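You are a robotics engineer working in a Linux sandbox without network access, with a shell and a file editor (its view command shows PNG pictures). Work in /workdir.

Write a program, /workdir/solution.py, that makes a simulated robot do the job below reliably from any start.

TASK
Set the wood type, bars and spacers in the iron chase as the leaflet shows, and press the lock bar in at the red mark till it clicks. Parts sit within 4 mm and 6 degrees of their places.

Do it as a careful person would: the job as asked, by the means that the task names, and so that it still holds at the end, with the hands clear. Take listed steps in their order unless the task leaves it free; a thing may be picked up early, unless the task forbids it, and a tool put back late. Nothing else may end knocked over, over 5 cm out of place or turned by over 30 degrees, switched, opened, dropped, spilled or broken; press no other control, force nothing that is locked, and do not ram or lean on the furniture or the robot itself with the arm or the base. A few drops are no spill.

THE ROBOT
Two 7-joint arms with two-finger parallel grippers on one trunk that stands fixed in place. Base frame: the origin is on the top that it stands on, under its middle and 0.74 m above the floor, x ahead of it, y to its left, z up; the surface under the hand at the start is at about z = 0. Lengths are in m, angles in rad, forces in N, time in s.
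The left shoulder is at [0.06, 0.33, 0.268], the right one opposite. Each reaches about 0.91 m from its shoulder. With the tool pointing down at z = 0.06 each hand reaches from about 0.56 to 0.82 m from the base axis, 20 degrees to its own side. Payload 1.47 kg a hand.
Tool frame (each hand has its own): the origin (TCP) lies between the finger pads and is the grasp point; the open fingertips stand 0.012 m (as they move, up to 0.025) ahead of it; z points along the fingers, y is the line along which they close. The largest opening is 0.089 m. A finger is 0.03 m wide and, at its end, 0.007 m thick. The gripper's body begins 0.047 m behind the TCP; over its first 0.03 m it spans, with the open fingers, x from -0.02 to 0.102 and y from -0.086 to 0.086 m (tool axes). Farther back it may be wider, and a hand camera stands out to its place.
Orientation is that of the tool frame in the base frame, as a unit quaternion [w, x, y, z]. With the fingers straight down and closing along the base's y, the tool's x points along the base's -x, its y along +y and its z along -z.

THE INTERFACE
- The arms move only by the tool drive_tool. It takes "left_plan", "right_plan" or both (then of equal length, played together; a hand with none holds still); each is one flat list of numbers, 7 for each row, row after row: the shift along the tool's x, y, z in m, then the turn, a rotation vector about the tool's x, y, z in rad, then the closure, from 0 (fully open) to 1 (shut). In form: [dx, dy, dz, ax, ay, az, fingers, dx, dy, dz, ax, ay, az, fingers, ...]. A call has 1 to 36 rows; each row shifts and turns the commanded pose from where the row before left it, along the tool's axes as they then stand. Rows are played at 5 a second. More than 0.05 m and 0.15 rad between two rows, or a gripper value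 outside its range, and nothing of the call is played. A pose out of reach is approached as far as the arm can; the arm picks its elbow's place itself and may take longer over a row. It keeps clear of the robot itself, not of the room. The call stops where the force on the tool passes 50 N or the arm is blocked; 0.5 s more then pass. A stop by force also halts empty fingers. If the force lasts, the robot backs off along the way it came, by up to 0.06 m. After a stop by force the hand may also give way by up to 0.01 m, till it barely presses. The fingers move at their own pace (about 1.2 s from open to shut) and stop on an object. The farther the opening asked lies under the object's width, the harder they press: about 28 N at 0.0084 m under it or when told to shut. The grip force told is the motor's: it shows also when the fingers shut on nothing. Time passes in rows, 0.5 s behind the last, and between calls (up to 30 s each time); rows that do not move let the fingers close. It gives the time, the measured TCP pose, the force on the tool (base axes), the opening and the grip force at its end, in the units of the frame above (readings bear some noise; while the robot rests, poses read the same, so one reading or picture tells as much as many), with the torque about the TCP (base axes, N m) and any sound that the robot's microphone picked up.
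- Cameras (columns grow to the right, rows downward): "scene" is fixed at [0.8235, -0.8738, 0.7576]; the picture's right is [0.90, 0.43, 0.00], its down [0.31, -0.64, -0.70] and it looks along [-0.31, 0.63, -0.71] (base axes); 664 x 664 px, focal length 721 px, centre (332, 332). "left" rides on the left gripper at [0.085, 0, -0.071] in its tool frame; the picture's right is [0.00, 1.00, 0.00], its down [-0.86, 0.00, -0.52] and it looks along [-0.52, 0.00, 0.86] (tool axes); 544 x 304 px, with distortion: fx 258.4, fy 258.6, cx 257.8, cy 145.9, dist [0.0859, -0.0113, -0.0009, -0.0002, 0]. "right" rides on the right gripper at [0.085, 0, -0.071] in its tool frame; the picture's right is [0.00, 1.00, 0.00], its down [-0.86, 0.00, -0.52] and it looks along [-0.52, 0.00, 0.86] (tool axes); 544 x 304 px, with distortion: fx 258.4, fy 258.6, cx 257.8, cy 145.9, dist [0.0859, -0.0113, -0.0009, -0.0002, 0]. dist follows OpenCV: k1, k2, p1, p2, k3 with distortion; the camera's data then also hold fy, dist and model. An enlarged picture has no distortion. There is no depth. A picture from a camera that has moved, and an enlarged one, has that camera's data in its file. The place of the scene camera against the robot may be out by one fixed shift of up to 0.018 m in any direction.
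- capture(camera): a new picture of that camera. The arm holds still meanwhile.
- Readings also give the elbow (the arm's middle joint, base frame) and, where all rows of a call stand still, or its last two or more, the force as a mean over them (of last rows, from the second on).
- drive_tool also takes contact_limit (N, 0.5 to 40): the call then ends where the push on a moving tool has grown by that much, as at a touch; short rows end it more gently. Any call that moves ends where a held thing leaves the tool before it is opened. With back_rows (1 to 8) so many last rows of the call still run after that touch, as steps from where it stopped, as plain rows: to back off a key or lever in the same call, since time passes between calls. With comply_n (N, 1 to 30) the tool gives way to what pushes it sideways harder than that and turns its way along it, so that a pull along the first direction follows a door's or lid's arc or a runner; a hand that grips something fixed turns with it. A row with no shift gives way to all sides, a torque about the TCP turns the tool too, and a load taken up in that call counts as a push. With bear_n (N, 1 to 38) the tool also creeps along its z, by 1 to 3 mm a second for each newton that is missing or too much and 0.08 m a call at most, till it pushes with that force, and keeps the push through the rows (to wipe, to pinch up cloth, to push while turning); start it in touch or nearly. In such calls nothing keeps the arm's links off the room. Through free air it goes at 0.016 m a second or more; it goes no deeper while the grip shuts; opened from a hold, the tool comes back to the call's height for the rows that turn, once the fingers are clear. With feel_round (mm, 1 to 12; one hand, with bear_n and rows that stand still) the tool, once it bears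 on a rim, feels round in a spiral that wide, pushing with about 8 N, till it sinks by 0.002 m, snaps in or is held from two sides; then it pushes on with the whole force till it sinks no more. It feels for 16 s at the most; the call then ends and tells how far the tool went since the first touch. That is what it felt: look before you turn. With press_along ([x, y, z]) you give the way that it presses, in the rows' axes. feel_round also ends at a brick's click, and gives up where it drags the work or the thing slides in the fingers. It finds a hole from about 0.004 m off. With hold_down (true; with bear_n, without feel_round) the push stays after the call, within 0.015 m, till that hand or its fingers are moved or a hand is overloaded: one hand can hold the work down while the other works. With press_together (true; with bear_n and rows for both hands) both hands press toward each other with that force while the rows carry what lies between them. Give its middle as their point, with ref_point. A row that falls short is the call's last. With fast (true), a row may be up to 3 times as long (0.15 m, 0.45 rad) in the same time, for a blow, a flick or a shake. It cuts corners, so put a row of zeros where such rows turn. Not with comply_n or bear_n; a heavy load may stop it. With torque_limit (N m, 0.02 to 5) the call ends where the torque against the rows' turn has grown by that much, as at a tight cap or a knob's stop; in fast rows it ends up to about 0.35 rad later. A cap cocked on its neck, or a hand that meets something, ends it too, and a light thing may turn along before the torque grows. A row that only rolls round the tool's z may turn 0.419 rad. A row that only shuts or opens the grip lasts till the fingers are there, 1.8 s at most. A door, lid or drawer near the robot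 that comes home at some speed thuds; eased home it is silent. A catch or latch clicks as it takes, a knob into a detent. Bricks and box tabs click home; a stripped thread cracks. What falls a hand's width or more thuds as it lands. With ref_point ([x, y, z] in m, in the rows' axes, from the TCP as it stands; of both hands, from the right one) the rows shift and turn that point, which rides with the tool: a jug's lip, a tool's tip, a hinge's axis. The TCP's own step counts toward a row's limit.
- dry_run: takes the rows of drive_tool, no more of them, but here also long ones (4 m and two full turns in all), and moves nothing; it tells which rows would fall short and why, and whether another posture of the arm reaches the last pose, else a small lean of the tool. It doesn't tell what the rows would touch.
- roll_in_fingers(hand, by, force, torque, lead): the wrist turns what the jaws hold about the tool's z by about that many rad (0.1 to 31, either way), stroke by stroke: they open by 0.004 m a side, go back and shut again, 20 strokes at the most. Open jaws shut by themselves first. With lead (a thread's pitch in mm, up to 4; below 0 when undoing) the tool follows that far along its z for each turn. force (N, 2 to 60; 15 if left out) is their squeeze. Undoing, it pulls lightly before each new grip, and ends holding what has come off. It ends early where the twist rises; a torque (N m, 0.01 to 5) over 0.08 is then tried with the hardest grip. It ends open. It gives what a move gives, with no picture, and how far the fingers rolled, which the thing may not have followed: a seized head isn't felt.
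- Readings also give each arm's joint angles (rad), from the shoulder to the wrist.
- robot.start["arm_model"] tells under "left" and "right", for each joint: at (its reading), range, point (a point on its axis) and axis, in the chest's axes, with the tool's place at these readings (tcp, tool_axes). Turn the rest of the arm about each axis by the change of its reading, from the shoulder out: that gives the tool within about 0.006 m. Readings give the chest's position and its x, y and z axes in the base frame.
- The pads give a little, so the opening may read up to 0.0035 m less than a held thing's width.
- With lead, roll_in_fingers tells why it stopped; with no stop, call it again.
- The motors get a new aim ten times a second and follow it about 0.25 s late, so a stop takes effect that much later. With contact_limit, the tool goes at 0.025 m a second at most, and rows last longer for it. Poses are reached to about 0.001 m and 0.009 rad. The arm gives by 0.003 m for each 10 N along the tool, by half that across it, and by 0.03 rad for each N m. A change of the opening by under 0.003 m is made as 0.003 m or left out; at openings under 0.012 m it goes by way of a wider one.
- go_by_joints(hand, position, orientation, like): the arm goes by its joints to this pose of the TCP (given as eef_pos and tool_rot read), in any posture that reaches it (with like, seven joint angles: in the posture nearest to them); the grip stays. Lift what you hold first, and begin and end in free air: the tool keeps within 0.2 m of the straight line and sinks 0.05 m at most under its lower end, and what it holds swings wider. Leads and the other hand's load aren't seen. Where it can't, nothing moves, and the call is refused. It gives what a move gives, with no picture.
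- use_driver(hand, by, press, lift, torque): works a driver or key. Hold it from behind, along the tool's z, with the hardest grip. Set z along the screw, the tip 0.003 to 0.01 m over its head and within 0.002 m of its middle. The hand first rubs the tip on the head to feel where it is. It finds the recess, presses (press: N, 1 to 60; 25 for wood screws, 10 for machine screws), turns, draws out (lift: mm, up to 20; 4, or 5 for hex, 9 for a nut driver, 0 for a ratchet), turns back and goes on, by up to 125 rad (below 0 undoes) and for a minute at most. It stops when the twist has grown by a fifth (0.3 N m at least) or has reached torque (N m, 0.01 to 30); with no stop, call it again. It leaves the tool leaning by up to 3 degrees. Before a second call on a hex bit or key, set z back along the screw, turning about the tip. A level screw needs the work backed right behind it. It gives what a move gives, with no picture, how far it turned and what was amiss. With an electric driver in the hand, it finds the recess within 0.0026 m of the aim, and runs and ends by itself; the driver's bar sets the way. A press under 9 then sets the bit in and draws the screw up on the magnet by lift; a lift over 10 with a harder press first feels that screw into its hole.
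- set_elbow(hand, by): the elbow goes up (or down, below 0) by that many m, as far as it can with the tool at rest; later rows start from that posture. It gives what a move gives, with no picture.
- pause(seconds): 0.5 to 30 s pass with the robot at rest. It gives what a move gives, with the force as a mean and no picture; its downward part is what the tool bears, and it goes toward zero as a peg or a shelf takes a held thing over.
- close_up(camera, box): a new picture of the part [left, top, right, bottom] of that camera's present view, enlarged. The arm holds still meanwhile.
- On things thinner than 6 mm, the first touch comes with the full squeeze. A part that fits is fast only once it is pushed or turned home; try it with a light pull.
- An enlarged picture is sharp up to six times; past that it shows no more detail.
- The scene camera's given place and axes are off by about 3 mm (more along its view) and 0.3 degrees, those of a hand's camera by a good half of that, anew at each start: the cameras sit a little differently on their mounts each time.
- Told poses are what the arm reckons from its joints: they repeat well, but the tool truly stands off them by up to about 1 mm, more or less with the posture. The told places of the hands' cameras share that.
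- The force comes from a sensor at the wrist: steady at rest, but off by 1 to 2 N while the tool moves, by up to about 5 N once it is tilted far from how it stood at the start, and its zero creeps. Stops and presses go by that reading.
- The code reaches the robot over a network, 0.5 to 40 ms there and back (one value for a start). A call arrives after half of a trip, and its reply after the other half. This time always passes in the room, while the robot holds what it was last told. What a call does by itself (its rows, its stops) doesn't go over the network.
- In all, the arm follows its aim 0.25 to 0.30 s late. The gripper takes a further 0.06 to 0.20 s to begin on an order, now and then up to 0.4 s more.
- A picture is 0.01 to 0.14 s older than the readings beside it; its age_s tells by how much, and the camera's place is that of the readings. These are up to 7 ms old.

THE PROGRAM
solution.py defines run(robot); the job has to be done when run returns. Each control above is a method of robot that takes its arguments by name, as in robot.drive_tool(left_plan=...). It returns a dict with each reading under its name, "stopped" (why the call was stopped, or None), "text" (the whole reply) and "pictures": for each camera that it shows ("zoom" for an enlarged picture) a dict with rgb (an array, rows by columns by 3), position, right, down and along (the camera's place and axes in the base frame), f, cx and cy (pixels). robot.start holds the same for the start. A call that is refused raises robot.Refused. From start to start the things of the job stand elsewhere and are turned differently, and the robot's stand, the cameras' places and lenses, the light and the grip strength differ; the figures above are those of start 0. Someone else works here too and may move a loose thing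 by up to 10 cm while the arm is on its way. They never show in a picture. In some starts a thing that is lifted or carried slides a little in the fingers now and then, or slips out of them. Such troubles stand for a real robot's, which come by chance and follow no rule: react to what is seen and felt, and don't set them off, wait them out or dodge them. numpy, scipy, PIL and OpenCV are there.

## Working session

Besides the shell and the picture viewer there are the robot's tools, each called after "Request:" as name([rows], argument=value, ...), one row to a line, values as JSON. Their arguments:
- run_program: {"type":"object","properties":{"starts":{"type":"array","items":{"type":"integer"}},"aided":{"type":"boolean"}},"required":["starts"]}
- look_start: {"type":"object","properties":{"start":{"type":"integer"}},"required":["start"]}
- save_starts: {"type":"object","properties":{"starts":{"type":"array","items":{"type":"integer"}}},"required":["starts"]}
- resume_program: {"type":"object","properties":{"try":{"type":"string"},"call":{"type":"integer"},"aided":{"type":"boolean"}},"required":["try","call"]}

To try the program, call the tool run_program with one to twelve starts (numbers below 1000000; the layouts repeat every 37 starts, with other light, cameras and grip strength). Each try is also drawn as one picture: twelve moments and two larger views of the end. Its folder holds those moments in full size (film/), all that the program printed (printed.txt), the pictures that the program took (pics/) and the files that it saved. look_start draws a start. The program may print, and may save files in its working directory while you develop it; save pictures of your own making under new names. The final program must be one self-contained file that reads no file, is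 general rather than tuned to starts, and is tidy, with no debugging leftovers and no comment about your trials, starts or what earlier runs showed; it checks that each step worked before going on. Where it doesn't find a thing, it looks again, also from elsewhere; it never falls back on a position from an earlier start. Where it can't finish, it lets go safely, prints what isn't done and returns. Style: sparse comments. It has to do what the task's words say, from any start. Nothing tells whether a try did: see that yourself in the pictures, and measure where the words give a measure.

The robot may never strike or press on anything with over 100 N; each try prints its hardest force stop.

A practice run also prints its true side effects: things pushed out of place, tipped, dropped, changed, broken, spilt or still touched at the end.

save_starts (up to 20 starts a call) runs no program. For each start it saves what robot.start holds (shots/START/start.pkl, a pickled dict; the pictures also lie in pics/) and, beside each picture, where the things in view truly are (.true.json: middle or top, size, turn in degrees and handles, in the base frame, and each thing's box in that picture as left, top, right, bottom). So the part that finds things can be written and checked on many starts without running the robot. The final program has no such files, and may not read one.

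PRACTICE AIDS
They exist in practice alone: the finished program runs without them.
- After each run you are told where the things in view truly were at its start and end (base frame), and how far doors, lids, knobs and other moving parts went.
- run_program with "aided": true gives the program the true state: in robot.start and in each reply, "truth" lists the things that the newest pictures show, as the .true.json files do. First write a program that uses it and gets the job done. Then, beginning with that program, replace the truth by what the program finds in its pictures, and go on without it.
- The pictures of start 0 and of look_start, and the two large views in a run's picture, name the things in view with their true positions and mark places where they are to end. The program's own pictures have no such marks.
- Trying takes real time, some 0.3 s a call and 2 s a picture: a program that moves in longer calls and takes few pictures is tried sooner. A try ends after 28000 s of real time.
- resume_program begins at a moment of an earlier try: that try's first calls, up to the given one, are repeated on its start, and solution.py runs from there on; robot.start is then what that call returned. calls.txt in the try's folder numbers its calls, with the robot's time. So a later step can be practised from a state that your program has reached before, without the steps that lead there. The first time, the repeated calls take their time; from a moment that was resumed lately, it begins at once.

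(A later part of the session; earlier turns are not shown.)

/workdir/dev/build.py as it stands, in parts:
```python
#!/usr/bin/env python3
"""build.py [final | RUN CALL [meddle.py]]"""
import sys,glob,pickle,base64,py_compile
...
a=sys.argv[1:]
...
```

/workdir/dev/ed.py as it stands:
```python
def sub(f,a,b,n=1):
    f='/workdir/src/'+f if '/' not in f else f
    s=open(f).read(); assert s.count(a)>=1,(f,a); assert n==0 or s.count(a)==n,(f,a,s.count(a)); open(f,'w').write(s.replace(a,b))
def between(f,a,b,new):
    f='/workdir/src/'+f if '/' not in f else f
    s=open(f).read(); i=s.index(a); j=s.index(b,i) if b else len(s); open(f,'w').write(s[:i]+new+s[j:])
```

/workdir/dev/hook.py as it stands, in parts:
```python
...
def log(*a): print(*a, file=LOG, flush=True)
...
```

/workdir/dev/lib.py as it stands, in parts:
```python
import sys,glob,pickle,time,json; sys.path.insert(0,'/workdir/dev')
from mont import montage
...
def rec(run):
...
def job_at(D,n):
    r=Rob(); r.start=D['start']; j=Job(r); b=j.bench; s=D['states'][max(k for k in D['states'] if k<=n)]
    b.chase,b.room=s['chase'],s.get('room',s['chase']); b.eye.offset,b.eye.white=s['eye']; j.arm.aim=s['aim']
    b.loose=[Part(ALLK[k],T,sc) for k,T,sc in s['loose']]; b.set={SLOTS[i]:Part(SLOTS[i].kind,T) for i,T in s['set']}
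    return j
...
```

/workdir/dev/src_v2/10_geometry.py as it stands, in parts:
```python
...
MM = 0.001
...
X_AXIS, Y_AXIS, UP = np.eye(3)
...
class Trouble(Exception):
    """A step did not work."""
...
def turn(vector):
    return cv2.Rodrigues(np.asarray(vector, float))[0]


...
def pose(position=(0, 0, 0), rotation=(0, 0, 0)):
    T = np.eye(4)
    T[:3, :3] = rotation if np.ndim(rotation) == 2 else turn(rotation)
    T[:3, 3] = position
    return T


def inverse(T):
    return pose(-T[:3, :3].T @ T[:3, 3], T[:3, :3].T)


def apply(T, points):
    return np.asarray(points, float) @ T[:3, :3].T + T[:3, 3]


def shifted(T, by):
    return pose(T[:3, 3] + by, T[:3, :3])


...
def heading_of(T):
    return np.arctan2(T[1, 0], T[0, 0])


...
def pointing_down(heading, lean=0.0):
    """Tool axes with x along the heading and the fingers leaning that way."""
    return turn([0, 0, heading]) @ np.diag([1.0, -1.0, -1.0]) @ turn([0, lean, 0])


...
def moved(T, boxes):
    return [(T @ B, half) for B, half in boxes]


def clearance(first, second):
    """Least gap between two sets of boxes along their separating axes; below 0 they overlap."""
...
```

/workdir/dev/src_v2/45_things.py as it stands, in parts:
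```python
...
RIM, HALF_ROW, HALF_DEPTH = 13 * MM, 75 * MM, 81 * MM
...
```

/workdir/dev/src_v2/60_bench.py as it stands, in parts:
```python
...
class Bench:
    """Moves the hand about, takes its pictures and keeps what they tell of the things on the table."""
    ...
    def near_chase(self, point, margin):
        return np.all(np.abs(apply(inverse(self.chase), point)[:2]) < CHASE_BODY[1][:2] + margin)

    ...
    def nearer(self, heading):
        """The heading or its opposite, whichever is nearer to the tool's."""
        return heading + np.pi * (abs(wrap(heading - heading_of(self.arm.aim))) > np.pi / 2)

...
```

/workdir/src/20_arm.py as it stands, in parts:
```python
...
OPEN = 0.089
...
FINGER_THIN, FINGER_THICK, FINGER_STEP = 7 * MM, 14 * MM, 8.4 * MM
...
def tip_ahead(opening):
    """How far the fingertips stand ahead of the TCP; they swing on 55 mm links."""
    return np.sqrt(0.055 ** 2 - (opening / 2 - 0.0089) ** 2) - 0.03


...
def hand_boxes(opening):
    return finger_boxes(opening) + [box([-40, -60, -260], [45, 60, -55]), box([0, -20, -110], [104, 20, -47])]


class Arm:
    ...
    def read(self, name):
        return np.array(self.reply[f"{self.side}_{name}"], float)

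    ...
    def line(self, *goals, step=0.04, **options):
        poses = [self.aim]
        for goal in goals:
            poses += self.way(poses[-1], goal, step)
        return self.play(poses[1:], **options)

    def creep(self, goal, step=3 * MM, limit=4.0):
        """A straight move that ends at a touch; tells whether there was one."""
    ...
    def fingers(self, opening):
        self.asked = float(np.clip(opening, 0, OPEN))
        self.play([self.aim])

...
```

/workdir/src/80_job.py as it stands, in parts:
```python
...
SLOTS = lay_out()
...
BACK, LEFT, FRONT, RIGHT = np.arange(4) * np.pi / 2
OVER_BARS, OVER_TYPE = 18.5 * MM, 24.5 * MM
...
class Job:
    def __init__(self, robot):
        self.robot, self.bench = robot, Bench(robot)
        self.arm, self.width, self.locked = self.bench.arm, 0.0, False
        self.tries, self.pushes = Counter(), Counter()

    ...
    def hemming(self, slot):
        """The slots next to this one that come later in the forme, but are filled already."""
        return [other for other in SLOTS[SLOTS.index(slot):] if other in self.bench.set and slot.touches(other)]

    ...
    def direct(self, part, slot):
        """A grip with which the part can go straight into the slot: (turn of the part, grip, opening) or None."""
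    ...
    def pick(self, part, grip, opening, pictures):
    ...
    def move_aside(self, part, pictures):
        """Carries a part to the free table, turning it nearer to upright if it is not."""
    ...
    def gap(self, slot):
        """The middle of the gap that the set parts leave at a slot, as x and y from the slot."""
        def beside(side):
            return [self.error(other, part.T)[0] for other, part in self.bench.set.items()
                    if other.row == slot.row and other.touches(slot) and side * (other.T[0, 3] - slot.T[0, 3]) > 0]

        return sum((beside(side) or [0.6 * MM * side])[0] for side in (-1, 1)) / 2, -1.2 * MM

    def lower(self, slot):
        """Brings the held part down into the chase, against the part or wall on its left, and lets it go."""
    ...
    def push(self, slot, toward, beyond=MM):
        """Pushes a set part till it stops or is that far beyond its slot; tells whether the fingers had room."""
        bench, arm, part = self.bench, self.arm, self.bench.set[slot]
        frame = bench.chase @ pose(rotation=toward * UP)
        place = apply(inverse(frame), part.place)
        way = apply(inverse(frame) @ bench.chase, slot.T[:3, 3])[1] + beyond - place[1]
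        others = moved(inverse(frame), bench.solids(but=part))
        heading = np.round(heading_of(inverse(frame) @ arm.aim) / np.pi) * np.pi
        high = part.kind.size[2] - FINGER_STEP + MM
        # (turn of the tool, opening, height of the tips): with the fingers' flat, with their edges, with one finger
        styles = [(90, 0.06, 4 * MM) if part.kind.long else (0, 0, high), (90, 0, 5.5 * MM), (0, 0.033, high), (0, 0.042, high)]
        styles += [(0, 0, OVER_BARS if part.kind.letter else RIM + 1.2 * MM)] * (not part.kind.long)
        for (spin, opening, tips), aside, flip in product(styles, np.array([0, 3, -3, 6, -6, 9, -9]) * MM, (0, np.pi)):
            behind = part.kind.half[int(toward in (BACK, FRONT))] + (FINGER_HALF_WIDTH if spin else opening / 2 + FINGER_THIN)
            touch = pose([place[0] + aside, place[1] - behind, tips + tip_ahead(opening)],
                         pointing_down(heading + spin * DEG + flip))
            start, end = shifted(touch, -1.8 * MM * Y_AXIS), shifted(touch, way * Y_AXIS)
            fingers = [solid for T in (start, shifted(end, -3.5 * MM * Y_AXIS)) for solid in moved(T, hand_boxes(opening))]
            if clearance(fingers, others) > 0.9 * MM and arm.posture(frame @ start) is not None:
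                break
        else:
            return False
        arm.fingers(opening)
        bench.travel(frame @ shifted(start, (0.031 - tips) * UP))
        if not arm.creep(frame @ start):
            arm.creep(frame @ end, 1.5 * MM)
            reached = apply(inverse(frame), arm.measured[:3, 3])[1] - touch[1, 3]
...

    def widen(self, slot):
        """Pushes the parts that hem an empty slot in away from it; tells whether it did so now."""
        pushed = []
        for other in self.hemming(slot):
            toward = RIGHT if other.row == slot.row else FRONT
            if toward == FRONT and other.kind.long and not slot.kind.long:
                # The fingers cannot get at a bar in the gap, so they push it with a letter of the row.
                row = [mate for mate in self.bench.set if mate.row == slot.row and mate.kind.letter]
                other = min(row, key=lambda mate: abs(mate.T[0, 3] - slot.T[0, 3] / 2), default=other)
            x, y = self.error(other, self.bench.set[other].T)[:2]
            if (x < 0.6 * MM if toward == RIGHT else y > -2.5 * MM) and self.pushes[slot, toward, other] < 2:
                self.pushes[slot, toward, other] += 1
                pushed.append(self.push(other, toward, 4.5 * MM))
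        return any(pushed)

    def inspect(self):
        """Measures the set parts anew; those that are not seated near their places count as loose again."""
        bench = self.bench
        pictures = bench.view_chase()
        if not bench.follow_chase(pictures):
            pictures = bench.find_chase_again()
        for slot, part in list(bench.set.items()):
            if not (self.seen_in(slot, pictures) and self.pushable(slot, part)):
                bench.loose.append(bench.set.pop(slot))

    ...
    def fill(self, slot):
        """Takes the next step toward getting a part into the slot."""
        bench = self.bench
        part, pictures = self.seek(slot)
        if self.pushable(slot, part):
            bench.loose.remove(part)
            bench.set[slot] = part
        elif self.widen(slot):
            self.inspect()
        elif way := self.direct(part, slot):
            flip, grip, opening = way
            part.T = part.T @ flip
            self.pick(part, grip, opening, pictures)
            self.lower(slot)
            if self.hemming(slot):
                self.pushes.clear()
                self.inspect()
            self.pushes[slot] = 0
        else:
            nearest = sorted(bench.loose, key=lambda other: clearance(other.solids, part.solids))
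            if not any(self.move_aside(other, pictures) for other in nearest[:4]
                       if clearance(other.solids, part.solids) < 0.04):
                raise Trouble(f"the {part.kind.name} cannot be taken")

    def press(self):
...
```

```bash
cd /workdir/dev; cat > /tmp/e2.py <<'E'
import sys; sys.path.insert(0,'/workdir/dev')
from ed import *
between('80_job.py','    def widen(self, slot):','    def inspect(self):','''    def widen(self, slot):
        """Pushes the parts that hem an empty slot in away from it."""
        for other in self.hemming(slot):
            toward = RIGHT if other.row == slot.row else FRONT
            if other.kind.long:
                # The fingers cannot get at a bar from the gap, so they push it with a letter of the row.
                row = [mate for mate in self.bench.set if mate.row == slot.row and mate.kind.letter]
                other = min(row, key=lambda mate: abs(mate.T[0, 3] - slot.T[0, 3] / 2), default=other)
            self.push(other, toward, 3.5 * MM)
        self.widened = slot
        self.inspect()

''')
sub('80_job.py','''        elif self.widen(slot):
            self.inspect()
        elif way := self.direct(part, slot):
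            flip, grip, opening = way
            part.T = part.T @ flip
            self.pick(part, grip, opening, pictures)
            self.lower(slot)
            if self.hemming(slot):
                self.pushes.clear()
                self.inspect()
            self.pushes[slot] = 0
        else:
            nearest = sorted(bench.loose, key=lambda other: clearance(other.solids, part.solids))
            if not any(self.move_aside(other, pictures) for other in nearest[:4]
                       if clearance(other.solids, part.solids) < 0.04):
                raise Trouble(f"the {part.kind.name} cannot be taken")
''','''        elif not (way := self.direct(part, slot)):
            nearest = sorted(bench.loose, key=lambda other: clearance(other.solids, part.solids))
            if not any(self.move_aside(other, pictures) for other in nearest[:4]
                       if clearance(other.solids, part.solids) < 0.04):
                raise Trouble(f"the {part.kind.name} cannot be taken")
        elif self.hemming(slot) and self.widened is not slot:
            self.widen(slot)
        else:
            flip, grip, opening = way
            part.T, self.widened = part.T @ flip, None
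            self.pick(part, grip, opening, pictures)
            self.lower(slot)
            self.pushes.clear()
            if self.hemming(slot):
                self.inspect()
''')
sub('80_job.py','self.arm, self.width, self.locked = self.bench.arm, 0.0, False','self.arm, self.width, self.widened, self.locked = self.bench.arm, 0.0, None, False')
sub('80_job.py','/ 2, -1.2 * MM','/ 2, -0.7 * MM')
E
python3 /tmp/e2.py
cat > chaos.py <<'E'

# ================= chaos (dev only): the robot itself drops parts and takes set ones out
CH = dict(rng=None, drops=None, outs=None, n=0, live=False)
def chaos_init(j):
    if CH['rng'] is None:
        rng = CH['rng'] = np.random.default_rng(int(j.robot.start['pictures']['right']['rgb'].sum()) + SEED)
        CH['drops'] = set(rng.choice(18, DROPS, replace=False).tolist())
        ks = sorted(rng.choice(np.arange(4, 16), OUTS, replace=False).tolist())
        CH['outs'] = {k: int(rng.choice([i for i in range(k - 1) if SLOTS[i].kind.letter] + ([0] if k == 4 else [7] if k in (9, 10, 11) else []))) for k in ks}
        log('CHAOS', CH['drops'], CH['outs'])
_travel = Bench.travel
def travel(b, goal):
    j = JOB[0]; arm = j.arm
    if b.held and not CH['live'] and b.near_chase(goal[:3, 3], 0):
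        CH['n'] += 1
        if CH['n'] - 1 in CH['drops']:
            real = j.robot.drive_tool
            def once(**k):
                del j.robot.drive_tool
                rows = np.array(k['right_plan']).reshape(-1, 7); cut = int(CH['rng'].integers(0, len(rows))); shut = rows[0, 6]
                rows = rows[:cut + 3].copy(); rows[cut:, 6] = 1 - (j.width + 0.012) / OPEN
                real(right_plan=rows.ravel().tolist())
                r = dict(real(right_plan=[0.0] * 6 + [float(shut)])); r['stopped'] = 'chaos'
                log('   CHAOS drop', b.held.kind.name, 'row', cut, 'at', apply(inverse(b.room), np.array(r['right_eef_pos'])) * 1e3)
                return r
            j.robot.drive_tool = once
    return _travel(b, goal)
Bench.travel = travel
def take_out(j, i):
    b, arm, slot = j.bench, j.arm, SLOTS[i]; part = b.set[slot]; kind = slot.kind; rng = CH['rng']
    top = part.T @ pose([0.055 * kind.long, 0, 0])
    w = kind.size[1]; tips = (14.0 if i == 0 else 5 if kind.long else 18.3) * MM
    if i == 7: tips = 24.5 * MM; return log('   CHAOS skipped')
    tool = pose(np.r_[top[:2, 3], b.chase[2, 3] + tips + tip_ahead(w)], pointing_down(b.nearer(heading_of(b.chase))))
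    arm.fingers(w + 8 * MM); b.travel(shifted(tool, 0.03 * UP)); arm.creep(tool); arm.fingers(w - 12 * MM)
    arm.line(shifted(tool, 0.035 * UP), step=0.005)
    n = len(b.set)
    spot = [0, -0.055, 0.002] if n <= 8 and (kind.long or rng.random() < 0.6) else [rng.uniform(-.08, .08), -0.16, -0.012]
    goal = pose(apply(b.chase, spot) + (tips + tip_ahead(w)) * UP + (tool[:3, 3] - part.place) * [1, 1, 0], turn(rng.uniform(-.5, .5) * UP * (not kind.long)) @ tool[:3, :3])
    arm.line(pose(np.r_[goal[:2, 3], arm.aim[2, 3]], goal[:3, :3])); arm.creep(goal); arm.fingers(w + 6 * MM); arm.line(shifted(goal, 0.05 * UP))
    log('   CHAOS took out', i, kind.name, 'with', n, 'set, to', np.array(spot) * 1e3)
_fill = Job.fill
def fill(j, slot):
    chaos_init(j); k = SLOTS.index(slot)
    if k in CH['outs'] and len(j.bench.set) == k:
        CH['live'] = True; take_out(j, CH['outs'].pop(k)); CH['live'] = False
    return _fill(j, slot)
Job.fill = fill
E
python3 - <<'E'
s=open('/workdir/dev/build.py').read()
s=s.replace("    if a:\n","    if a[:1]==['chaos']: s+='RESUME = None\\nDROPS, OUTS, SEED = %s\\n'%', '.join(a[1:4])+open('/workdir/dev/chaos.py').read()\n    elif a:\n")
s=s.replace('[final | RUN','[final | chaos DROPS OUTS SEED | RUN')
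open('/workdir/dev/build.py','w').write(s)
E
python3 build.py chaos 3 2 0
cat > g3.py <<'E'
# offline: which widening pushes have room
from lib import *
R,P,S,D=rec('016_start4')
for full in (7,8,14,16):
  out=[]
  for i in range(full-1):
    j=job_at(D,max(S)); b=j.bench
    for s in [SLOTS[i]]+SLOTS[full:]: b.set.pop(s)
    b.loose=[]; res=[]
    j.arm.fingers=lambda o:res.append('o%.0f'%(o*1e3)); b.travel=lambda T:res.append('z%.0f'%((T[2,3]-b.chase[2,3])*1e3)); j.arm.creep=lambda *a:True; j.arm.line=lambda *a,**k:None; j.inspect=lambda:None
    _p=j.push; j.push=lambda s,t,be:res.append((SLOTS.index(s),int(round(t/np.pi*2)),_p(s,t,be)))
    j.widen(SLOTS[i]); out.append((i,[r for r in res if isinstance(r,tuple) and not r[2]]))
  print(full,[o for o in out if o[1]])
E
python3 g3.py
```

```text
1811 lines
7 [(0, [(3, 2, False), (4, 2, False)])]
8 [(0, [(3, 2, False), (4, 2, False)])]
14 [(0, [(3, 2, False), (4, 2, False)]), (7, [(9, 2, False), (10, 2, False), (11, 2, False), (12, 2, False)])]
16 [(0, [(3, 2, False), (4, 2, False)]), (7, [(9, 2, False), (10, 2, False), (11, 2, False), (12, 2, False)]), (8, [(9, 2, False)]), (9, [(10, 2, False)]), (10, [(11, 2, False)]), (11, [(10, 2, False)]), (12, [(11, 2, False)]), (13, [(12, 2, False)]), (14, [(15, 2, False)])]
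```

```bash
cd /workdir/dev; cat > /tmp/e3.py <<'E'
import sys; sys.path.insert(0,'/workdir/dev')
from ed import *
sub('80_job.py','''        high = part.kind.size[2] - FINGER_STEP + MM
''','''        high, over = part.kind.size[2] - FINGER_STEP + MM, OVER_BARS if part.kind.letter else RIM + 1.2 * MM
''')
sub('80_job.py','''        styles = [(90, 0.06, 4 * MM) if part.kind.long else (0, 0, high), (90, 0, 5.5 * MM), (0, 0.033, high), (0, 0.042, high)]
        styles += [(0, 0, OVER_BARS if part.kind.letter else RIM + 1.2 * MM)] * (not part.kind.long)
''','''        styles = [(90, 0.06, 4 * MM) if part.kind.long else (0, 0, high), (90, 0, 5.5 * MM), (0, 0.033, high),
                  (0, 0.042, high), (0, 0, over), (0, 0.062, over)]
''')
sub('80_job.py','''            fingers = [solid for T in (start, shifted(end, -3.5 * MM * Y_AXIS)) for solid in moved(T, hand_boxes(opening))]
''','''            nearly = shifted(touch, max(way - beyond - 2.5 * MM, -1.8 * MM) * Y_AXIS)
            fingers = moved(start, hand_boxes(opening)) + moved(nearly, hand_boxes(opening))
''')
E
python3 /tmp/e3.py; python3 g3.py;  python3 build.py chaos 3 2 0
```

```text
7 []
8 []
14 []
16 [(14, [(15, 2, False)])]
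1812 lines
```

Request:
run_program(starts=[2,5,9,13,14,15,18,19], aided=true)

```text
start 2: the program ran to its end; ended at 1310 s after 830 calls; force stops 0; side effects: none; picture: runs/017_start2/film.png
truly, at the start (base frame, m): furniture bar middle [0.331, -0.249, 0.018], turned -45.0 degrees; blank spacer middle [0.673, -0.409, 0.018], turned -22.0 degrees; poster letter o middle [0.822, -0.552, 0.021], turned 51.0 degrees; poster letter p middle [0.437, -0.289, 0.021], turned 120.0 degrees; poster letter e middle [0.349, -0.045, 0.021], turned 17.0 degrees; poster letter n middle [0.79, -0.59, 0.021], turned -123.0 degrees; blank spacer middle [0.703, -0.525, 0.018], turned -39.0 degrees; furniture bar middle [0.663, -0.564, 0.018], turned 128.0 degrees; poster letter s middle [0.483, -0.196, 0.021], turned -47.0 degrees; poster letter t middle [0.655, -0.477, 0.021], turned -45.0 degrees; poster letter u middle [0.312, -0.101, 0.021], turned 97.0 degrees; poster letter d middle [0.771, -0.485, 0.021], turned -67.0 degrees; poster letter i middle [0.31, -0.182, 0.021], turned 47.0 degrees; poster letter o middle [0.394, -0.223, 0.021], turned 29.0 degrees; furniture bar middle [0.295, -0.285, 0.018], turned -45.0 degrees; lock bar middle [0.62, -0.61, 0.02], turned -45.0 degrees
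truly, at the end (base frame, m): furniture bar middle [0.528, -0.378, 0.023], turned -45.0 degrees; blank spacer middle [0.504, -0.311, 0.023], turned -45.0 degrees; poster letter o middle [0.463, -0.356, 0.026], turned 135.0 degrees; poster letter p middle [0.557, -0.364, 0.026], turned -45.0 degrees; poster letter e middle [0.539, -0.345, 0.026], turned -45.0 degrees; poster letter n middle [0.521, -0.327, 0.026], turned 135.0 degrees; blank spacer middle [0.595, -0.401, 0.023], turned 135.0 degrees; furniture bar middle [0.571, -0.334, 0.023], turned 135.0 degrees; poster letter s middle [0.548, -0.44, 0.026], turned -45.0 degrees; poster letter t middle [0.529, -0.422, 0.026], turned -45.0 degrees; poster letter u middle [0.511, -0.404, 0.026], turned -45.0 degrees; poster letter d middle [0.492, -0.385, 0.026], turned -45.0 degrees; poster letter i middle [0.477, -0.371, 0.026], turned 135.0 degrees; poster letter o middle [0.577, -0.384, 0.026], turned -45.0 degrees; furniture bar middle [0.484, -0.421, 0.023], turned 135.0 degrees; lock bar middle [0.47, -0.435, 0.025], turned -45.0 degrees
The forme is set and the lock bar has clicked.

start 5: the program ran to its end; ended at 1299 s after 892 calls; force stops 0; side effects: none; picture: runs/017_start5/film.png
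truly, at the start (base frame, m): furniture bar middle [0.331, -0.178, 0.018], turned -45.0 degrees; blank spacer middle [0.709, -0.351, 0.018], turned -47.0 degrees; poster letter o middle [0.818, -0.496, 0.021], turned -49.0 degrees; poster letter p middle [0.429, -0.169, 0.021], turned 161.0 degrees; poster letter e middle [0.374, -0.056, 0.021], turned 117.0 degrees; poster letter n middle [0.788, -0.592, 0.021], turned -80.0 degrees; blank spacer middle [0.706, -0.475, 0.018], turned -19.0 degrees; furniture bar middle [0.656, -0.503, 0.018], turned -45.0 degrees; poster letter s middle [0.485, -0.099, 0.021], turned 142.0 degrees; poster letter t middle [0.655, -0.406, 0.021], turned -45.0 degrees; poster letter u middle [0.435, -0.077, 0.021], turned -41.0 degrees; poster letter d middle [0.757, -0.4, 0.021], turned -42.0 degrees; poster letter i middle [0.32, -0.112, 0.021], turned 38.0 degrees; poster letter o middle [0.38, -0.132, 0.021], turned -45.0 degrees; furniture bar middle [0.257, -0.216, 0.018], turned -38.0 degrees; lock bar middle [0.599, -0.552, 0.02], turned 102.0 degrees
truly, at the end (base frame, m): furniture bar middle [0.525, -0.309, 0.023], turned 136.0 degrees; blank spacer middle [0.503, -0.241, 0.023], turned -45.0 degrees; poster letter o middle [0.461, -0.289, 0.026], turned -44.0 degrees; poster letter p middle [0.557, -0.296, 0.026], turned -45.0 degrees; poster letter e middle [0.539, -0.278, 0.026], turned -46.0 degrees; poster letter n middle [0.513, -0.257, 0.042], turned -45.0 degrees; blank spacer middle [0.594, -0.331, 0.023], turned -45.0 degrees; furniture bar middle [0.571, -0.264, 0.023], turned -45.0 degrees; poster letter s middle [0.485, -0.099, 0.021], turned 142.0 degrees; poster letter t middle [0.655, -0.406, 0.021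], turned -45.0 degrees; poster letter u middle [0.51, -0.337, 0.026], turned -44.0 degrees; poster letter d middle [0.49, -0.318, 0.026], turned -44.0 degrees; poster letter i middle [0.475, -0.303, 0.026], turned -44.0 degrees; poster letter o middle [0.577, -0.314, 0.026], turned -45.0 degrees; furniture bar middle [0.257, -0.216, 0.018], turned -38.0 degrees; lock bar middle [0.599, -0.552, 0.02], turned 102.0 degrees
Stopped: too many steps failed.
Not done: the N (part 3) is not in its place; the T (part 13) is not in its place; the S (part 14) is not in its place; the bar (part 15) is not in its place; the lock (part 16) is not in its place; the lock bar has not clicked.

start 9: the program ran to its end; ended at 1368 s after 857 calls; force stops 0; side effects: none; picture: runs/017_start9/film.png
truly, at the start (base frame, m): furniture bar middle [0.331, -0.249, 0.018], turned -45.0 degrees; blank spacer middle [0.715, -0.439, 0.018], turned -99.0 degrees; poster letter o middle [0.805, -0.518, 0.021], turned -53.0 degrees; poster letter p middle [0.445, -0.249, 0.021], turned 56.0 degrees; poster letter e middle [0.395, -0.081, 0.021], turned 121.0 degrees; poster letter n middle [0.751, -0.573, 0.021], turned -44.0 degrees; blank spacer middle [0.703, -0.525, 0.018], turned -39.0 degrees; furniture bar middle [0.656, -0.574, 0.018], turned -45.0 degrees; poster letter s middle [0.498, -0.225, 0.021], turned 65.0 degrees; poster letter t middle [0.655, -0.477, 0.021], turned -45.0 degrees; poster letter u middle [0.448, -0.151, 0.021], turned 155.0 degrees; poster letter d middle [0.757, -0.47, 0.021], turned -42.0 degrees; poster letter i middle [0.32, -0.074, 0.021], turned -176.0 degrees; poster letter o middle [0.38, -0.202, 0.021], turned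 -45.0 degrees; furniture bar middle [0.312, -0.326, 0.018], turned -71.0 degrees; lock bar middle [0.62, -0.61, 0.02], turned -45.0 degrees
truly, at the end (base frame, m): furniture bar middle [0.528, -0.377, 0.023], turned -45.0 degrees; blank spacer middle [0.595, -0.401, 0.023], turned 135.0 degrees; poster letter o middle [0.463, -0.356, 0.026], turned -45.0 degrees; poster letter p middle [0.558, -0.364, 0.026], turned -45.0 degrees; poster letter e middle [0.54, -0.346, 0.026], turned -45.0 degrees; poster letter n middle [0.521, -0.328, 0.026], turned -45.0 degrees; blank spacer middle [0.504, -0.311, 0.023], turned -45.0 degrees; furniture bar middle [0.484, -0.42, 0.023], turned -45.0 degrees; poster letter s middle [0.549, -0.442, 0.026], turned -45.0 degrees; poster letter t middle [0.53, -0.423, 0.026], turned -45.0 degrees; poster letter u middle [0.512, -0.404, 0.026], turned -45.0 degrees; poster letter d middle [0.492, -0.385, 0.026], turned -45.0 degrees; poster letter i middle [0.383, -0.474, 0.012], turned 107.0 degrees; poster letter o middle [0.578, -0.384, 0.026], turned -45.0 degrees; furniture bar middle [0.571, -0.334, 0.023], turned -45.0 degrees; lock bar middle [0.47, -0.435, 0.025], turned -45.0 degrees
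The forme is set and the lock bar has clicked.

start 13: the program ran to its end; ended at 561 s after 425 calls; force stops 0; side effects: none; picture: runs/017_start13/film.png
truly, at the start (base frame, m): furniture bar middle [0.331, -0.178, 0.018], turned -45.0 degrees; blank spacer middle [0.711, -0.33, 0.018], turned -103.0 degrees; poster letter o middle [0.86, -0.46, 0.021], turned -26.0 degrees; poster letter p middle [0.461, -0.19, 0.021], turned 135.0 degrees; poster letter e middle [0.414, -0.045, 0.021], turned -85.0 degrees; poster letter n middle [0.834, -0.525, 0.021], turned 37.0 degrees; blank spacer middle [0.704, -0.437, 0.018], turned 83.0 degrees; furniture bar middle [0.656, -0.503, 0.018], turned -45.0 degrees; poster letter s middle [0.453, -0.1, 0.021], turned 125.0 degrees; poster letter t middle [0.655, -0.406, 0.021], turned -45.0 degrees; poster letter u middle [0.262, -0.089, 0.021], turned 149.0 degrees; poster letter d middle [0.76, -0.387, 0.021], turned -141.0 degrees; poster letter i middle [0.327, -0.111, 0.021], turned 123.0 degrees; poster letter o middle [0.38, -0.132, 0.021], turned -45.0 degrees; furniture bar middle [0.295, -0.214, 0.018], turned -45.0 degrees; lock bar middle [0.62, -0.54, 0.02], turned -45.0 degrees
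truly, at the end (base frame, m): furniture bar middle [0.331, -0.178, 0.018], turned -45.0 degrees; blank spacer middle [0.504, -0.24, 0.023], turned 135.0 degrees; poster letter o middle [0.86, -0.46, 0.021], turned -26.0 degrees; poster letter p middle [0.461, -0.189, 0.021], turned 136.0 degrees; poster letter e middle [0.491, -0.197, 0.029], turned -45.0 degrees; poster letter n middle [0.521, -0.258, 0.026], turned 135.0 degrees; blank spacer middle [0.704, -0.437, 0.018], turned 83.0 degrees; furniture bar middle [0.571, -0.264, 0.023], turned -45.0 degrees; poster letter s middle [0.453, -0.1, 0.021], turned 125.0 degrees; poster letter t middle [0.655, -0.406, 0.021], turned -45.0 degrees; poster letter u middle [0.262, -0.089, 0.021], turned 149.0 degrees; poster letter d middle [0.76, -0.387, 0.021], turned -141.0 degrees; poster letter i middle [0.327, -0.111, 0.021], turned 123.0 degrees; poster letter o middle [0.38, -0.132, 0.021], turned -45.0 degrees; furniture bar middle [0.295, -0.214, 0.018], turned -45.0 degrees; lock bar middle [0.62, -0.54, 0.02], turned -45.0 degrees
Stopped: too many steps failed.
Not done: the E (part 4) is not in its place; the P (part 5) is not in its place; the O (part 6) is not in its place; the spacer (part 7) is not in its place; the bar (part 8) is not in its place; the O (part 9) is not in its place; the I (part 10) is not in its place; the D (part 11) is not in its place; the U (part 12) is not in its place; the T (part 13) is not in its place; the S (part 14) is not in its place; the bar (part 15) is not in its place; the lock (part 16) is not in its place; the lock bar has not clicked.

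start 14: the program ran to its end; ended at 1100 s after 761 calls; force stops 0; side effects: none; picture: runs/017_start14/film.png
truly, at the start (base frame, m): furniture bar middle [0.331, -0.178, 0.018], turned -45.0 degrees; blank spacer middle [0.694, -0.306, 0.018], turned -150.0 degrees; poster letter o middle [0.865, -0.481, 0.021], turned -156.0 degrees; poster letter p middle [0.414, -0.17, 0.021], turned -33.0 degrees; poster letter e middle [0.371, -0.02, 0.021], turned 95.0 degrees; poster letter n middle [0.771, -0.541, 0.021], turned -97.0 degrees; blank spacer middle [0.713, -0.452, 0.018], turned -24.0 degrees; furniture bar middle [0.656, -0.503, 0.018], turned -45.0 degrees; poster letter s middle [0.49, -0.135, 0.021], turned -44.0 degrees; poster letter t middle [0.645, -0.417, 0.021], turned -134.0 degrees; poster letter u middle [0.244, -0.093, 0.021], turned -174.0 degrees; poster letter d middle [0.757, -0.4, 0.021], turned -42.0 degrees; poster letter i middle [0.332, -0.083, 0.021], turned -45.0 degrees; poster letter o middle [0.354, -0.127, 0.021], turned 177.0 degrees; furniture bar middle [0.295, -0.214, 0.018], turned -45.0 degrees; lock bar middle [0.581, -0.518, 0.02], turned -29.0 degrees
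truly, at the end (base frame, m): furniture bar middle [0.528, -0.307, 0.023], turned -45.0 degrees; blank spacer middle [0.504, -0.24, 0.023], turned -45.0 degrees; poster letter o middle [0.463, -0.286, 0.026], turned -45.0 degrees; poster letter p middle [0.557, -0.292, 0.026], turned -45.0 degrees; poster letter e middle [0.539, -0.275, 0.026], turned -45.0 degrees; poster letter n middle [0.521, -0.257, 0.026], turned 135.0 degrees; blank spacer middle [0.593, -0.329, 0.023], turned -45.0 degrees; furniture bar middle [0.571, -0.264, 0.023], turned -45.0 degrees; poster letter s middle [0.49, -0.135, 0.021], turned -44.0 degrees; poster letter t middle [0.645, -0.417, 0.021], turned -134.0 degrees; poster letter u middle [0.468, -0.309, 0.049], turned -63.0 degrees; poster letter d middle [0.481, -0.327, 0.026], turned -45.0 degrees; poster letter i middle [0.478, -0.3, 0.026], turned -45.0 degrees; poster letter o middle [0.576, -0.312, 0.026], turned 135.0 degrees; furniture bar middle [0.295, -0.214, 0.018], turned -45.0 degrees; lock bar middle [0.581, -0.518, 0.02], turned -29.0 degrees
Stopped: too many steps failed.
Not done: the I (part 10) is not in its place; the D (part 11) is not in its place; the U (part 12) is not in its place; the T (part 13) is not in its place; the S (part 14) is not in its place; the bar (part 15) is not in its place; the lock (part 16) is not in its place; the lock bar has not clicked.

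start 15: the program ran to its end; ended at 1167 s after 800 calls; force stops 0; side effects: none; picture: runs/017_start15/film.png
truly, at the start (base frame, m): furniture bar middle [0.331, -0.178, 0.018], turned -45.0 degrees; blank spacer middle [0.704, -0.33, 0.018], turned -3.0 degrees; poster letter o middle [0.856, -0.484, 0.021], turned 92.0 degrees; poster letter p middle [0.404, -0.179, 0.021], turned 160.0 degrees; poster letter e middle [0.387, -0.029, 0.021], turned -47.0 degrees; poster letter n middle [0.76, -0.579, 0.021], turned 18.0 degrees; blank spacer middle [0.703, -0.43, 0.018], turned 24.0 degrees; furniture bar middle [0.656, -0.503, 0.018], turned -45.0 degrees; poster letter s middle [0.484, -0.147, 0.021], turned -82.0 degrees; poster letter t middle [0.655, -0.406, 0.021], turned -45.0 degrees; poster letter u middle [0.433, -0.086, 0.021], turned 161.0 degrees; poster letter d middle [0.757, -0.4, 0.021], turned -42.0 degrees; poster letter i middle [0.314, -0.041, 0.021], turned -2.0 degrees; poster letter o middle [0.38, -0.132, 0.021], turned -45.0 degrees; furniture bar middle [0.295, -0.214, 0.018], turned -45.0 degrees; lock bar middle [0.61, -0.569, 0.02], turned -13.0 degrees
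truly, at the end (base frame, m): furniture bar middle [0.528, -0.307, 0.023], turned -45.0 degrees; blank spacer middle [0.504, -0.24, 0.023], turned -45.0 degrees; poster letter o middle [0.45, -0.326, 0.037], turned 137.0 degrees; poster letter p middle [0.557, -0.292, 0.026], turned -45.0 degrees; poster letter e middle [0.539, -0.275, 0.026], turned -45.0 degrees; poster letter n middle [0.521, -0.257, 0.026], turned 135.0 degrees; blank spacer middle [0.593, -0.329, 0.023], turned -45.0 degrees; furniture bar middle [0.571, -0.264, 0.023], turned -45.0 degrees; poster letter s middle [0.484, -0.147, 0.021], turned -81.0 degrees; poster letter t middle [0.655, -0.406, 0.021], turned -45.0 degrees; poster letter u middle [0.433, -0.086, 0.021], turned 161.0 degrees; poster letter d middle [0.495, -0.318, 0.026], turned -45.0 degrees; poster letter i middle [0.481, -0.303, 0.026], turned 135.0 degrees; poster letter o middle [0.576, -0.312, 0.026], turned -45.0 degrees; furniture bar middle [0.295, -0.214, 0.018], turned -45.0 degrees; lock bar middle [0.61, -0.569, 0.02], turned -13.0 degrees
Stopped: too many steps failed.
Not done: the O (part 9) is not in its place; the I (part 10) is not in its place; the U (part 12) is not in its place; the T (part 13) is not in its place; the S (part 14) is not in its place; the bar (part 15) is not in its place; the lock (part 16) is not in its place; the lock bar has not clicked.

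start 18: the program ran to its end; ended at 1121 s after 774 calls; force stops 0; side effects: none; picture: runs/017_start18/film.png
truly, at the start (base frame, m): furniture bar middle [0.331, -0.249, 0.018], turned -45.0 degrees; blank spacer middle [0.709, -0.422, 0.018], turned -47.0 degrees; poster letter o middle [0.805, -0.518, 0.021], turned -53.0 degrees; poster letter p middle [0.456, -0.258, 0.021], turned -139.0 degrees; poster letter e middle [0.337, -0.047, 0.021], turned -158.0 degrees; poster letter n middle [0.752, -0.59, 0.021], turned -56.0 degrees; blank spacer middle [0.7, -0.539, 0.018], turned -66.0 degrees; furniture bar middle [0.656, -0.574, 0.018], turned -45.0 degrees; poster letter s middle [0.45, -0.168, 0.021], turned 138.0 degrees; poster letter t middle [0.655, -0.477, 0.021], turned -45.0 degrees; poster letter u middle [0.286, -0.129, 0.021], turned 139.0 degrees; poster letter d middle [0.753, -0.458, 0.021], turned 124.0 degrees; poster letter i middle [0.371, -0.132, 0.021], turned 144.0 degrees; poster letter o middle [0.38, -0.202, 0.021], turned -45.0 degrees; furniture bar middle [0.274, -0.308, 0.018], turned 169.0 degrees; lock bar middle [0.62, -0.61, 0.02], turned -45.0 degrees
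truly, at the end (base frame, m): furniture bar middle [0.571, -0.334, 0.023], turned -45.0 degrees; blank spacer middle [0.504, -0.311, 0.023], turned 135.0 degrees; poster letter o middle [0.463, -0.357, 0.026], turned -45.0 degrees; poster letter p middle [0.558, -0.365, 0.026], turned -45.0 degrees; poster letter e middle [0.54, -0.347, 0.026], turned -44.0 degrees; poster letter n middle [0.521, -0.328, 0.026], turned -45.0 degrees; blank spacer middle [0.595, -0.401, 0.023], turned -45.0 degrees; furniture bar middle [0.527, -0.377, 0.023], turned -45.0 degrees; poster letter s middle [0.45, -0.168, 0.021], turned 138.0 degrees; poster letter t middle [0.655, -0.477, 0.021], turned -45.0 degrees; poster letter u middle [0.286, -0.129, 0.021], turned 139.0 degrees; poster letter d middle [0.753, -0.457, 0.021], turned 124.0 degrees; poster letter i middle [0.421, -0.241, 0.016], turned -65.0 degrees; poster letter o middle [0.577, -0.384, 0.026], turned -45.0 degrees; furniture bar middle [0.274, -0.308, 0.018], turned 169.0 degrees; lock bar middle [0.62, -0.61, 0.02], turned -45.0 degrees
Stopped: too many steps failed.
Not done: the I (part 10) is not in its place; the D (part 11) is not in its place; the U (part 12) is not in its place; the T (part 13) is not in its place; the S (part 14) is not in its place; the bar (part 15) is not in its place; the lock (part 16) is not in its place; the lock bar has not clicked.

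start 19: the program ran to its end; ended at 1140 s after 631 calls; force stops 0; side effects: none; picture: runs/017_start19/film.png
truly, at the start (base frame, m): furniture bar middle [0.331, -0.249, 0.018], turned -45.0 degrees; blank spacer middle [0.668, -0.428, 0.018], turned 21.0 degrees; poster letter o middle [0.852, -0.552, 0.021], turned -79.0 degrees; poster letter p middle [0.429, -0.25, 0.021], turned -45.0 degrees; poster letter e middle [0.383, -0.077, 0.021], turned 36.0 degrees; poster letter n middle [0.793, -0.59, 0.021], turned -124.0 degrees; blank spacer middle [0.668, -0.52, 0.018], turned -81.0 degrees; furniture bar middle [0.656, -0.574, 0.018], turned -45.0 degrees; poster letter s middle [0.483, -0.216, 0.021], turned -86.0 degrees; poster letter t middle [0.607, -0.47, 0.021], turned 128.0 degrees; poster letter u middle [0.441, -0.164, 0.021], turned -150.0 degrees; poster letter d middle [0.757, -0.47, 0.021], turned -42.0 degrees; poster letter i middle [0.317, -0.129, 0.021], turned 53.0 degrees; poster letter o middle [0.38, -0.202, 0.021], turned -45.0 degrees; furniture bar middle [0.295, -0.285, 0.018], turned -45.0 degrees; lock bar middle [0.62, -0.61, 0.02], turned -45.0 degrees
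truly, at the end (base frame, m): furniture bar middle [0.527, -0.378, 0.023], turned 135.0 degrees; blank spacer middle [0.504, -0.311, 0.023], turned -45.0 degrees; poster letter o middle [0.576, -0.382, 0.026], turned -45.0 degrees; poster letter p middle [0.557, -0.363, 0.026], turned -45.0 degrees; poster letter e middle [0.539, -0.346, 0.026], turned -45.0 degrees; poster letter n middle [0.521, -0.328, 0.026], turned 135.0 degrees; blank spacer middle [0.593, -0.4, 0.023], turned -45.0 degrees; furniture bar middle [0.571, -0.334, 0.023], turned -45.0 degrees; poster letter s middle [0.483, -0.216, 0.021], turned -86.0 degrees; poster letter t middle [0.607, -0.47, 0.021], turned 128.0 degrees; poster letter u middle [0.441, -0.164, 0.021], turned -150.0 degrees; poster letter d middle [0.757, -0.47, 0.021], turned -42.0 degrees; poster letter i middle [0.39, -0.312, 0.016], turned 117.0 degrees; poster letter o middle [0.463, -0.357, 0.026], turned 135.0 degrees; furniture bar middle [0.494, -0.623, 0.009], turned -45.0 degrees; lock bar middle [0.62, -0.61, 0.02], turned -45.0 degrees
Stopped: no I was found.
Not done: the I (part 10) is not in its place; the D (part 11) is not in its place; the U (part 12) is not in its place; the T (part 13) is not in its place; the S (part 14) is not in its place; the bar (part 15) is not in its place; the lock (part 16) is not in its place; the lock bar has not clicked.
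```

```bash
cd /workdir; for r in 9 5 13; do echo "== $r"; grep -E "CHAOS|TROUBLE|STRAY|REFUSED|Trace|pushed [0-9]+ (left|right|front)|nopush|follow" runs/017_start$r/log.txt | cut -c1-200 | awk '{k=$0; gsub(/#[0-9]+/,"",k); if(k!=p) print; p=k}' | head -24; done
```

```text
== 9
CHAOS {16, 10, 3} {6: 4, 12: 9}
   #109 lower TROUBLE the hand was stopped on its way
   CHAOS drop N row 10 at [ 27.8 -30.8  64.2]
   #167 lower TROUBLE the hand was stopped on its way
   #274 pushed 4 left [-1.   0.4] opening 0
   CHAOS took out 4 P with 6 set, to [  0. -55.   2.]
   #368 inspect 4/7 ba(-0.1,0.8,0.1|0.88) sp(-1.2,0.5,0.4|0.92) N(-0.6,1.1,-0.1|0.93) sp(-1.2,1.0,-0.2|0.94) TRUE-EST [-1.3 -0.6 -0.3] yaw 0 tilt 0 STRAY E(-17,41,12 t0 0.36) P(11,41,12 t0 0.24) O(38,
   CHAOS drop P row 11 at [  90.1 -125.    84.6]
   #439 lower TROUBLE the hand was stopped on its way
   #485 pushed 6 right [1.7 0.9] opening 0
   #503 lower TROUBLE the O met something in the chase
   #522 pushed 6 right [1.  1.1] opening 0
   CHAOS drop I row 4 at [-218.5   36.2   65.8]
   #639 lower TROUBLE the hand was stopped on its way
   CHAOS took out 9 I with 12 set, to [ -35. -160.  -12.]
== 5
CHAOS {9, 15, 7} {10: 2, 11: 2}
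   #198 pick TROUBLE the O is no longer where it was
   #236 pushed 5 left [-1.  0.] opening 0
   CHAOS drop bar row 3 at [-191.9  -31.3   63. ]
   #282 lower TROUBLE the hand was stopped on its way
   CHAOS drop O row 21 at [-54.3 -32.7  62.9]
   #343 lower TROUBLE the hand was stopped on its way
   CHAOS took out 2 N with 10 set, to [ -55.6 -160.   -12. ]
   #430 inspect 9/11 ba(0.4,0.7,-0.2|0.87) sp(-0.2,-0.0,0.2|1.00) P(-0.7,0.4,0.1|0.95) O(-0.9,0.7,-0.2|0.92) sp(-1.3,0.6,0.1|0.99) ba(0.1,0.3,0.4|0.83) O(0.2,0.6,-0.1|0.95) I(0.3,0.5,0.1|0.98) D(1.4,-
   #452 pushed 4 front [-0.7 -3.4] opening 0
   #482 pushed 2 left [-1.5  0.3] opening 0
   #497 pushed 4 right [ 1.3 -2.9] opening 0
   #503 pushed 4 front [ 1.3 -3. ] opening 0
   #540 nopush 4 left [1.1 0.6] opening 89
   #550 nopush 4 left [1.1 0.8] opening 89
   #556 pushed 5 left [-0.5  0.2] opening 0
   #571 nopush 4 left [0.9 0.6] opening 89
   #577 pushed 10 left [-0.7 -0.1] opening 0
   CHAOS took out 2 N with 11 set, to [  -1.4 -160.   -12. ]
   #608 nopush 4 left [1.  0.7] opening 49
   #618 inspect 11/12 ba(-0.2,0.6,-0.1|0.90) sp(-0.1,0.7,-0.8|0.98) P(0.9,0.6,-0.2|0.93) O(0.7,0.1,-0.4|0.89) sp(0.7,0.4,-0.1|0.98) ba(0.2,-0.5,-1.0|0.62) O(0.1,-0.5,-0.8|0.95) I(-0.1,-1.2,-0.1|0.99) 
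   #632 pushed 3 right [1.9 0.9] opening 0
   #638 pushed 3 front [ 1.9 -2.4] opening 0
   CHAOS drop N row 10 at [-32.   28.2  65.4]
== 13
CHAOS {1, 4, 5} {7: 4, 13: 5}
   CHAOS drop spacer row 1 at [119.1 118.2  59.1]
   #81 lower TROUBLE the hand was stopped on its way
   #123 pick TROUBLE the N is no longer where it was
   CHAOS drop E row 8 at [-30.7  36.7  63.7]
   #182 lower TROUBLE the hand was stopped on its way
   #244 look TROUBLE the arm does not reach its aim
```

```bash
cd /workdir; for r in 14 15 18 19 2; do echo "== $r"; grep -E "CHAOS|TROUBLE|STRAY|REFUSED|Trace|pushed [0-9]+ (left|right|front)|nopush|follow" runs/017_start$r/log.txt | cut -c1-200 | awk '{k=$0; gsub(/#[0-9]+/,"",k); if(k!=p) print; p=k}' | head -20; done
```

```text
== 14
CHAOS {4, 13, 7} {12: 8, 14: 11}
   CHAOS drop P row 0 at [-145.7   28.8   65.4]
   #178 lower TROUBLE the hand was stopped on its way
   CHAOS drop spacer row 23 at [228.6  37.5  59.3]
   #254 lower TROUBLE the hand was stopped on its way
   #372 pick TROUBLE the bar is no longer where it was
   #493 nopush 10 back [  0.5 -15.1] opening 49
   CHAOS drop U row 17 at [ 14.5 -34.3  64.4]
   #506 lower TROUBLE the hand was stopped on its way
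   #516 inspect 10/11 ba(0.2,0.8,0.1|0.92) sp(-1.0,0.7,-0.0|0.98) N(-0.9,0.5,0.2|0.86) E(-1.3,0.6,0.2|0.93) P(-1.5,0.8,0.2|0.96) O(-1.7,0.7,0.0|0.95) sp(-0.9,1.1,-0.2|0.98) ba(0.1,1.3,0.2|0.76) O(-0.1
   #584 look TROUBLE the arm does not reach its aim
== 15
CHAOS {17, 13, 5} {4: 2, 10: 8}
   CHAOS took out 2 N with 4 set, to [  10.4 -160.   -12. ]
   #201 inspect 4/5 ba(0.1,0.6,0.2|0.86) sp(-0.7,0.4,0.3|0.97) E(-0.8,1.0,0.3|0.94) P(-0.9,-0.2,0.5|0.93) TRUE-EST [-0.5 -0.4 -0.2] yaw -0 tilt 0 STRAY N(-40,43,12 t0 0.36)
   #215 pushed 3 right [2.8 1. ] opening 0
   CHAOS drop N row 0 at [   7.2 -152.    64.5]
   #231 lower TROUBLE the hand was stopped on its way
   #259 pushed 3 right [3.6 0.6] opening 0
   #294 nopush 2 left [2.4 0.4] opening 89
   #294 nopush 3 left [3.9 0.5] opening 89
   #294 nopush 4 left [ 3.7 -0.6] opening 89
   #311 nopush 2 left [2.4 0.4] opening 49
   #311 nopush 3 left [3.9 0.5] opening 49
   #311 nopush 4 left [ 3.7 -0.6] opening 49
   #322 nopush 2 left [1.1 0.5] opening 89
   #322 nopush 3 left [1.7 0.7] opening 89
   #336 nopush 2 left [1.1 0.5] opening 25
   #336 nopush 3 left [1.7 0.7] opening 25
   #356 nopush 2 left [1.1 0.5] opening 49
   #356 nopush 3 left [1.7 0.7] opening 49
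   CHAOS took out 8 O with 10 set, to [  57.5 -160.   -12. ]
== 18
CHAOS {0, 3, 14} {6: 2, 13: 9}
   CHAOS drop bar row 0 at [204.1 -26.4  62.5]
   #55 lower TROUBLE the hand was stopped on its way
   CHAOS drop N row 8 at [ 70.6 -68.6  64.5]
   #147 lower TROUBLE the hand was stopped on its way
   #244 pushed 4 left [-0.9  0.6] opening 0
   CHAOS took out 2 N with 6 set, to [  0. -55.   2.]
   #313 inspect 5/7 ba(-0.5,0.7,0.1|0.89) sp(-1.1,0.5,0.1|0.91) P(-0.9,0.1,0.3|0.92) O(-0.8,0.3,-0.1|0.93) sp(-0.7,1.0,-0.2|0.92) TRUE-EST [-1.1 -0.7  0.1] yaw 0 tilt 0 STRAY N(-40,43,12 t0 0.42) E(-1
   #364 pushed 2 left [-0.8  0.1] opening 0
   #380 pushed 4 right [2.2 0.2] opening 0
   #398 lower TROUBLE the E met something in the chase
   #417 pushed 4 right [2.8 0.5] opening 0
   #441 nopush 4 left [1.2 0.2] opening 89
   #447 pushed 5 left [-0.1  0.2] opening 0
   CHAOS drop I row 5 at [-125.7    9.9   64.1]
   #533 lower TROUBLE the hand was stopped on its way
   #595 look TROUBLE the arm does not reach its aim
== 19
CHAOS {10, 13, 14} {4: 2, 13: 5}
   CHAOS took out 2 N with 4 set, to [  0. -55.   2.]
   #217 inspect 4/5 ba(-0.6,0.8,0.1|0.87) sp(0.7,0.6,2.1|0.93) E(-0.7,0.9,0.2|0.90) P(-0.4,0.9,-0.0|0.92) TRUE-EST [-0.2 -0.6  0.2] yaw -0 tilt 0 STRAY N(-40,44,12 t0 0.32)
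   #246 pushed 3 right [4.2 0.9] opening 0
   #284 nopush 2 left [3.9 0.2] opening 89
   #284 nopush 3 left [3.8 0.6] opening 89
   #290 pushed 4 left [-1.1  0.6] opening 0
   #294 nopush 3 left [2.2 0.4] opening 88
   #308 nopush 3 left [2.2 0.4] opening 31
   #325 nopush 3 left [2.2 0.4] opening 49
   CHAOS drop I row 13 at [-25.5 -33.9  64.6]
   #434 lower TROUBLE the hand was stopped on its way
   #482 fill TROUBLE the I cannot be taken
== 2
CHAOS {12, 6, 7} {4: 0, 10: 5}
   #144 pushed 2 left [-0.7  0.7] opening 0
   CHAOS took out 0 bar with 4 set, to [  0. -55.   2.]
   #211 inspect 4/5 sp(-0.6,1.0,0.0|0.91) N(-0.6,0.7,0.3|0.91) E(-0.6,0.5,0.0|0.87) P(0.8,0.3,-0.3|0.89) TRUE-EST [-0.1  0.1  0.3] yaw 0 tilt 0 STRAY bar(-1,71,9 t0 0.10)
   #221 pushed 1 front [-0.6 -3.9] opening 0
   #227 pushed 2 front [-0.6 -3.9] opening 0
   #233 pushed 3 front [-0.6 -4.2] opening 0
   #239 pushed 4 front [ 0.8 -3.7] opening 0
   CHAOS drop O row 5 at [-53.5  28.5  64.1]
   #320 lower TROUBLE the hand was stopped on its way
   CHAOS drop O row 11 at [53.9  7.  63.4]
   #356 lower TROUBLE the hand was stopped on its way
   CHAOS drop I row 10 at [-67.5 -27.5  63.6]
   #507 lower TROUBLE the hand was stopped on its way
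   CHAOS took out 5 O with 10 set, to [ -76.8 -160.   -12. ]
   #595 inspect 10/11 sp(-0.8,0.4,0.1|0.96) N(-0.8,0.5,0.2|0.80) E(-1.4,0.7,0.2|0.86) P(-1.6,0.3,0.2|0.93) ba(-0.2,0.8,0.1|0.89) sp(0.4,0.7,-0.2|0.93) ba(0.2,1.1,0.1|0.77) O(-0.1,0.6,-0.0|0.84) I(-0.1
   #621 pushed 6 right [1.  0.7] opening 0
   #627 pushed 4 front [-1.6 -2.8] opening 0
```

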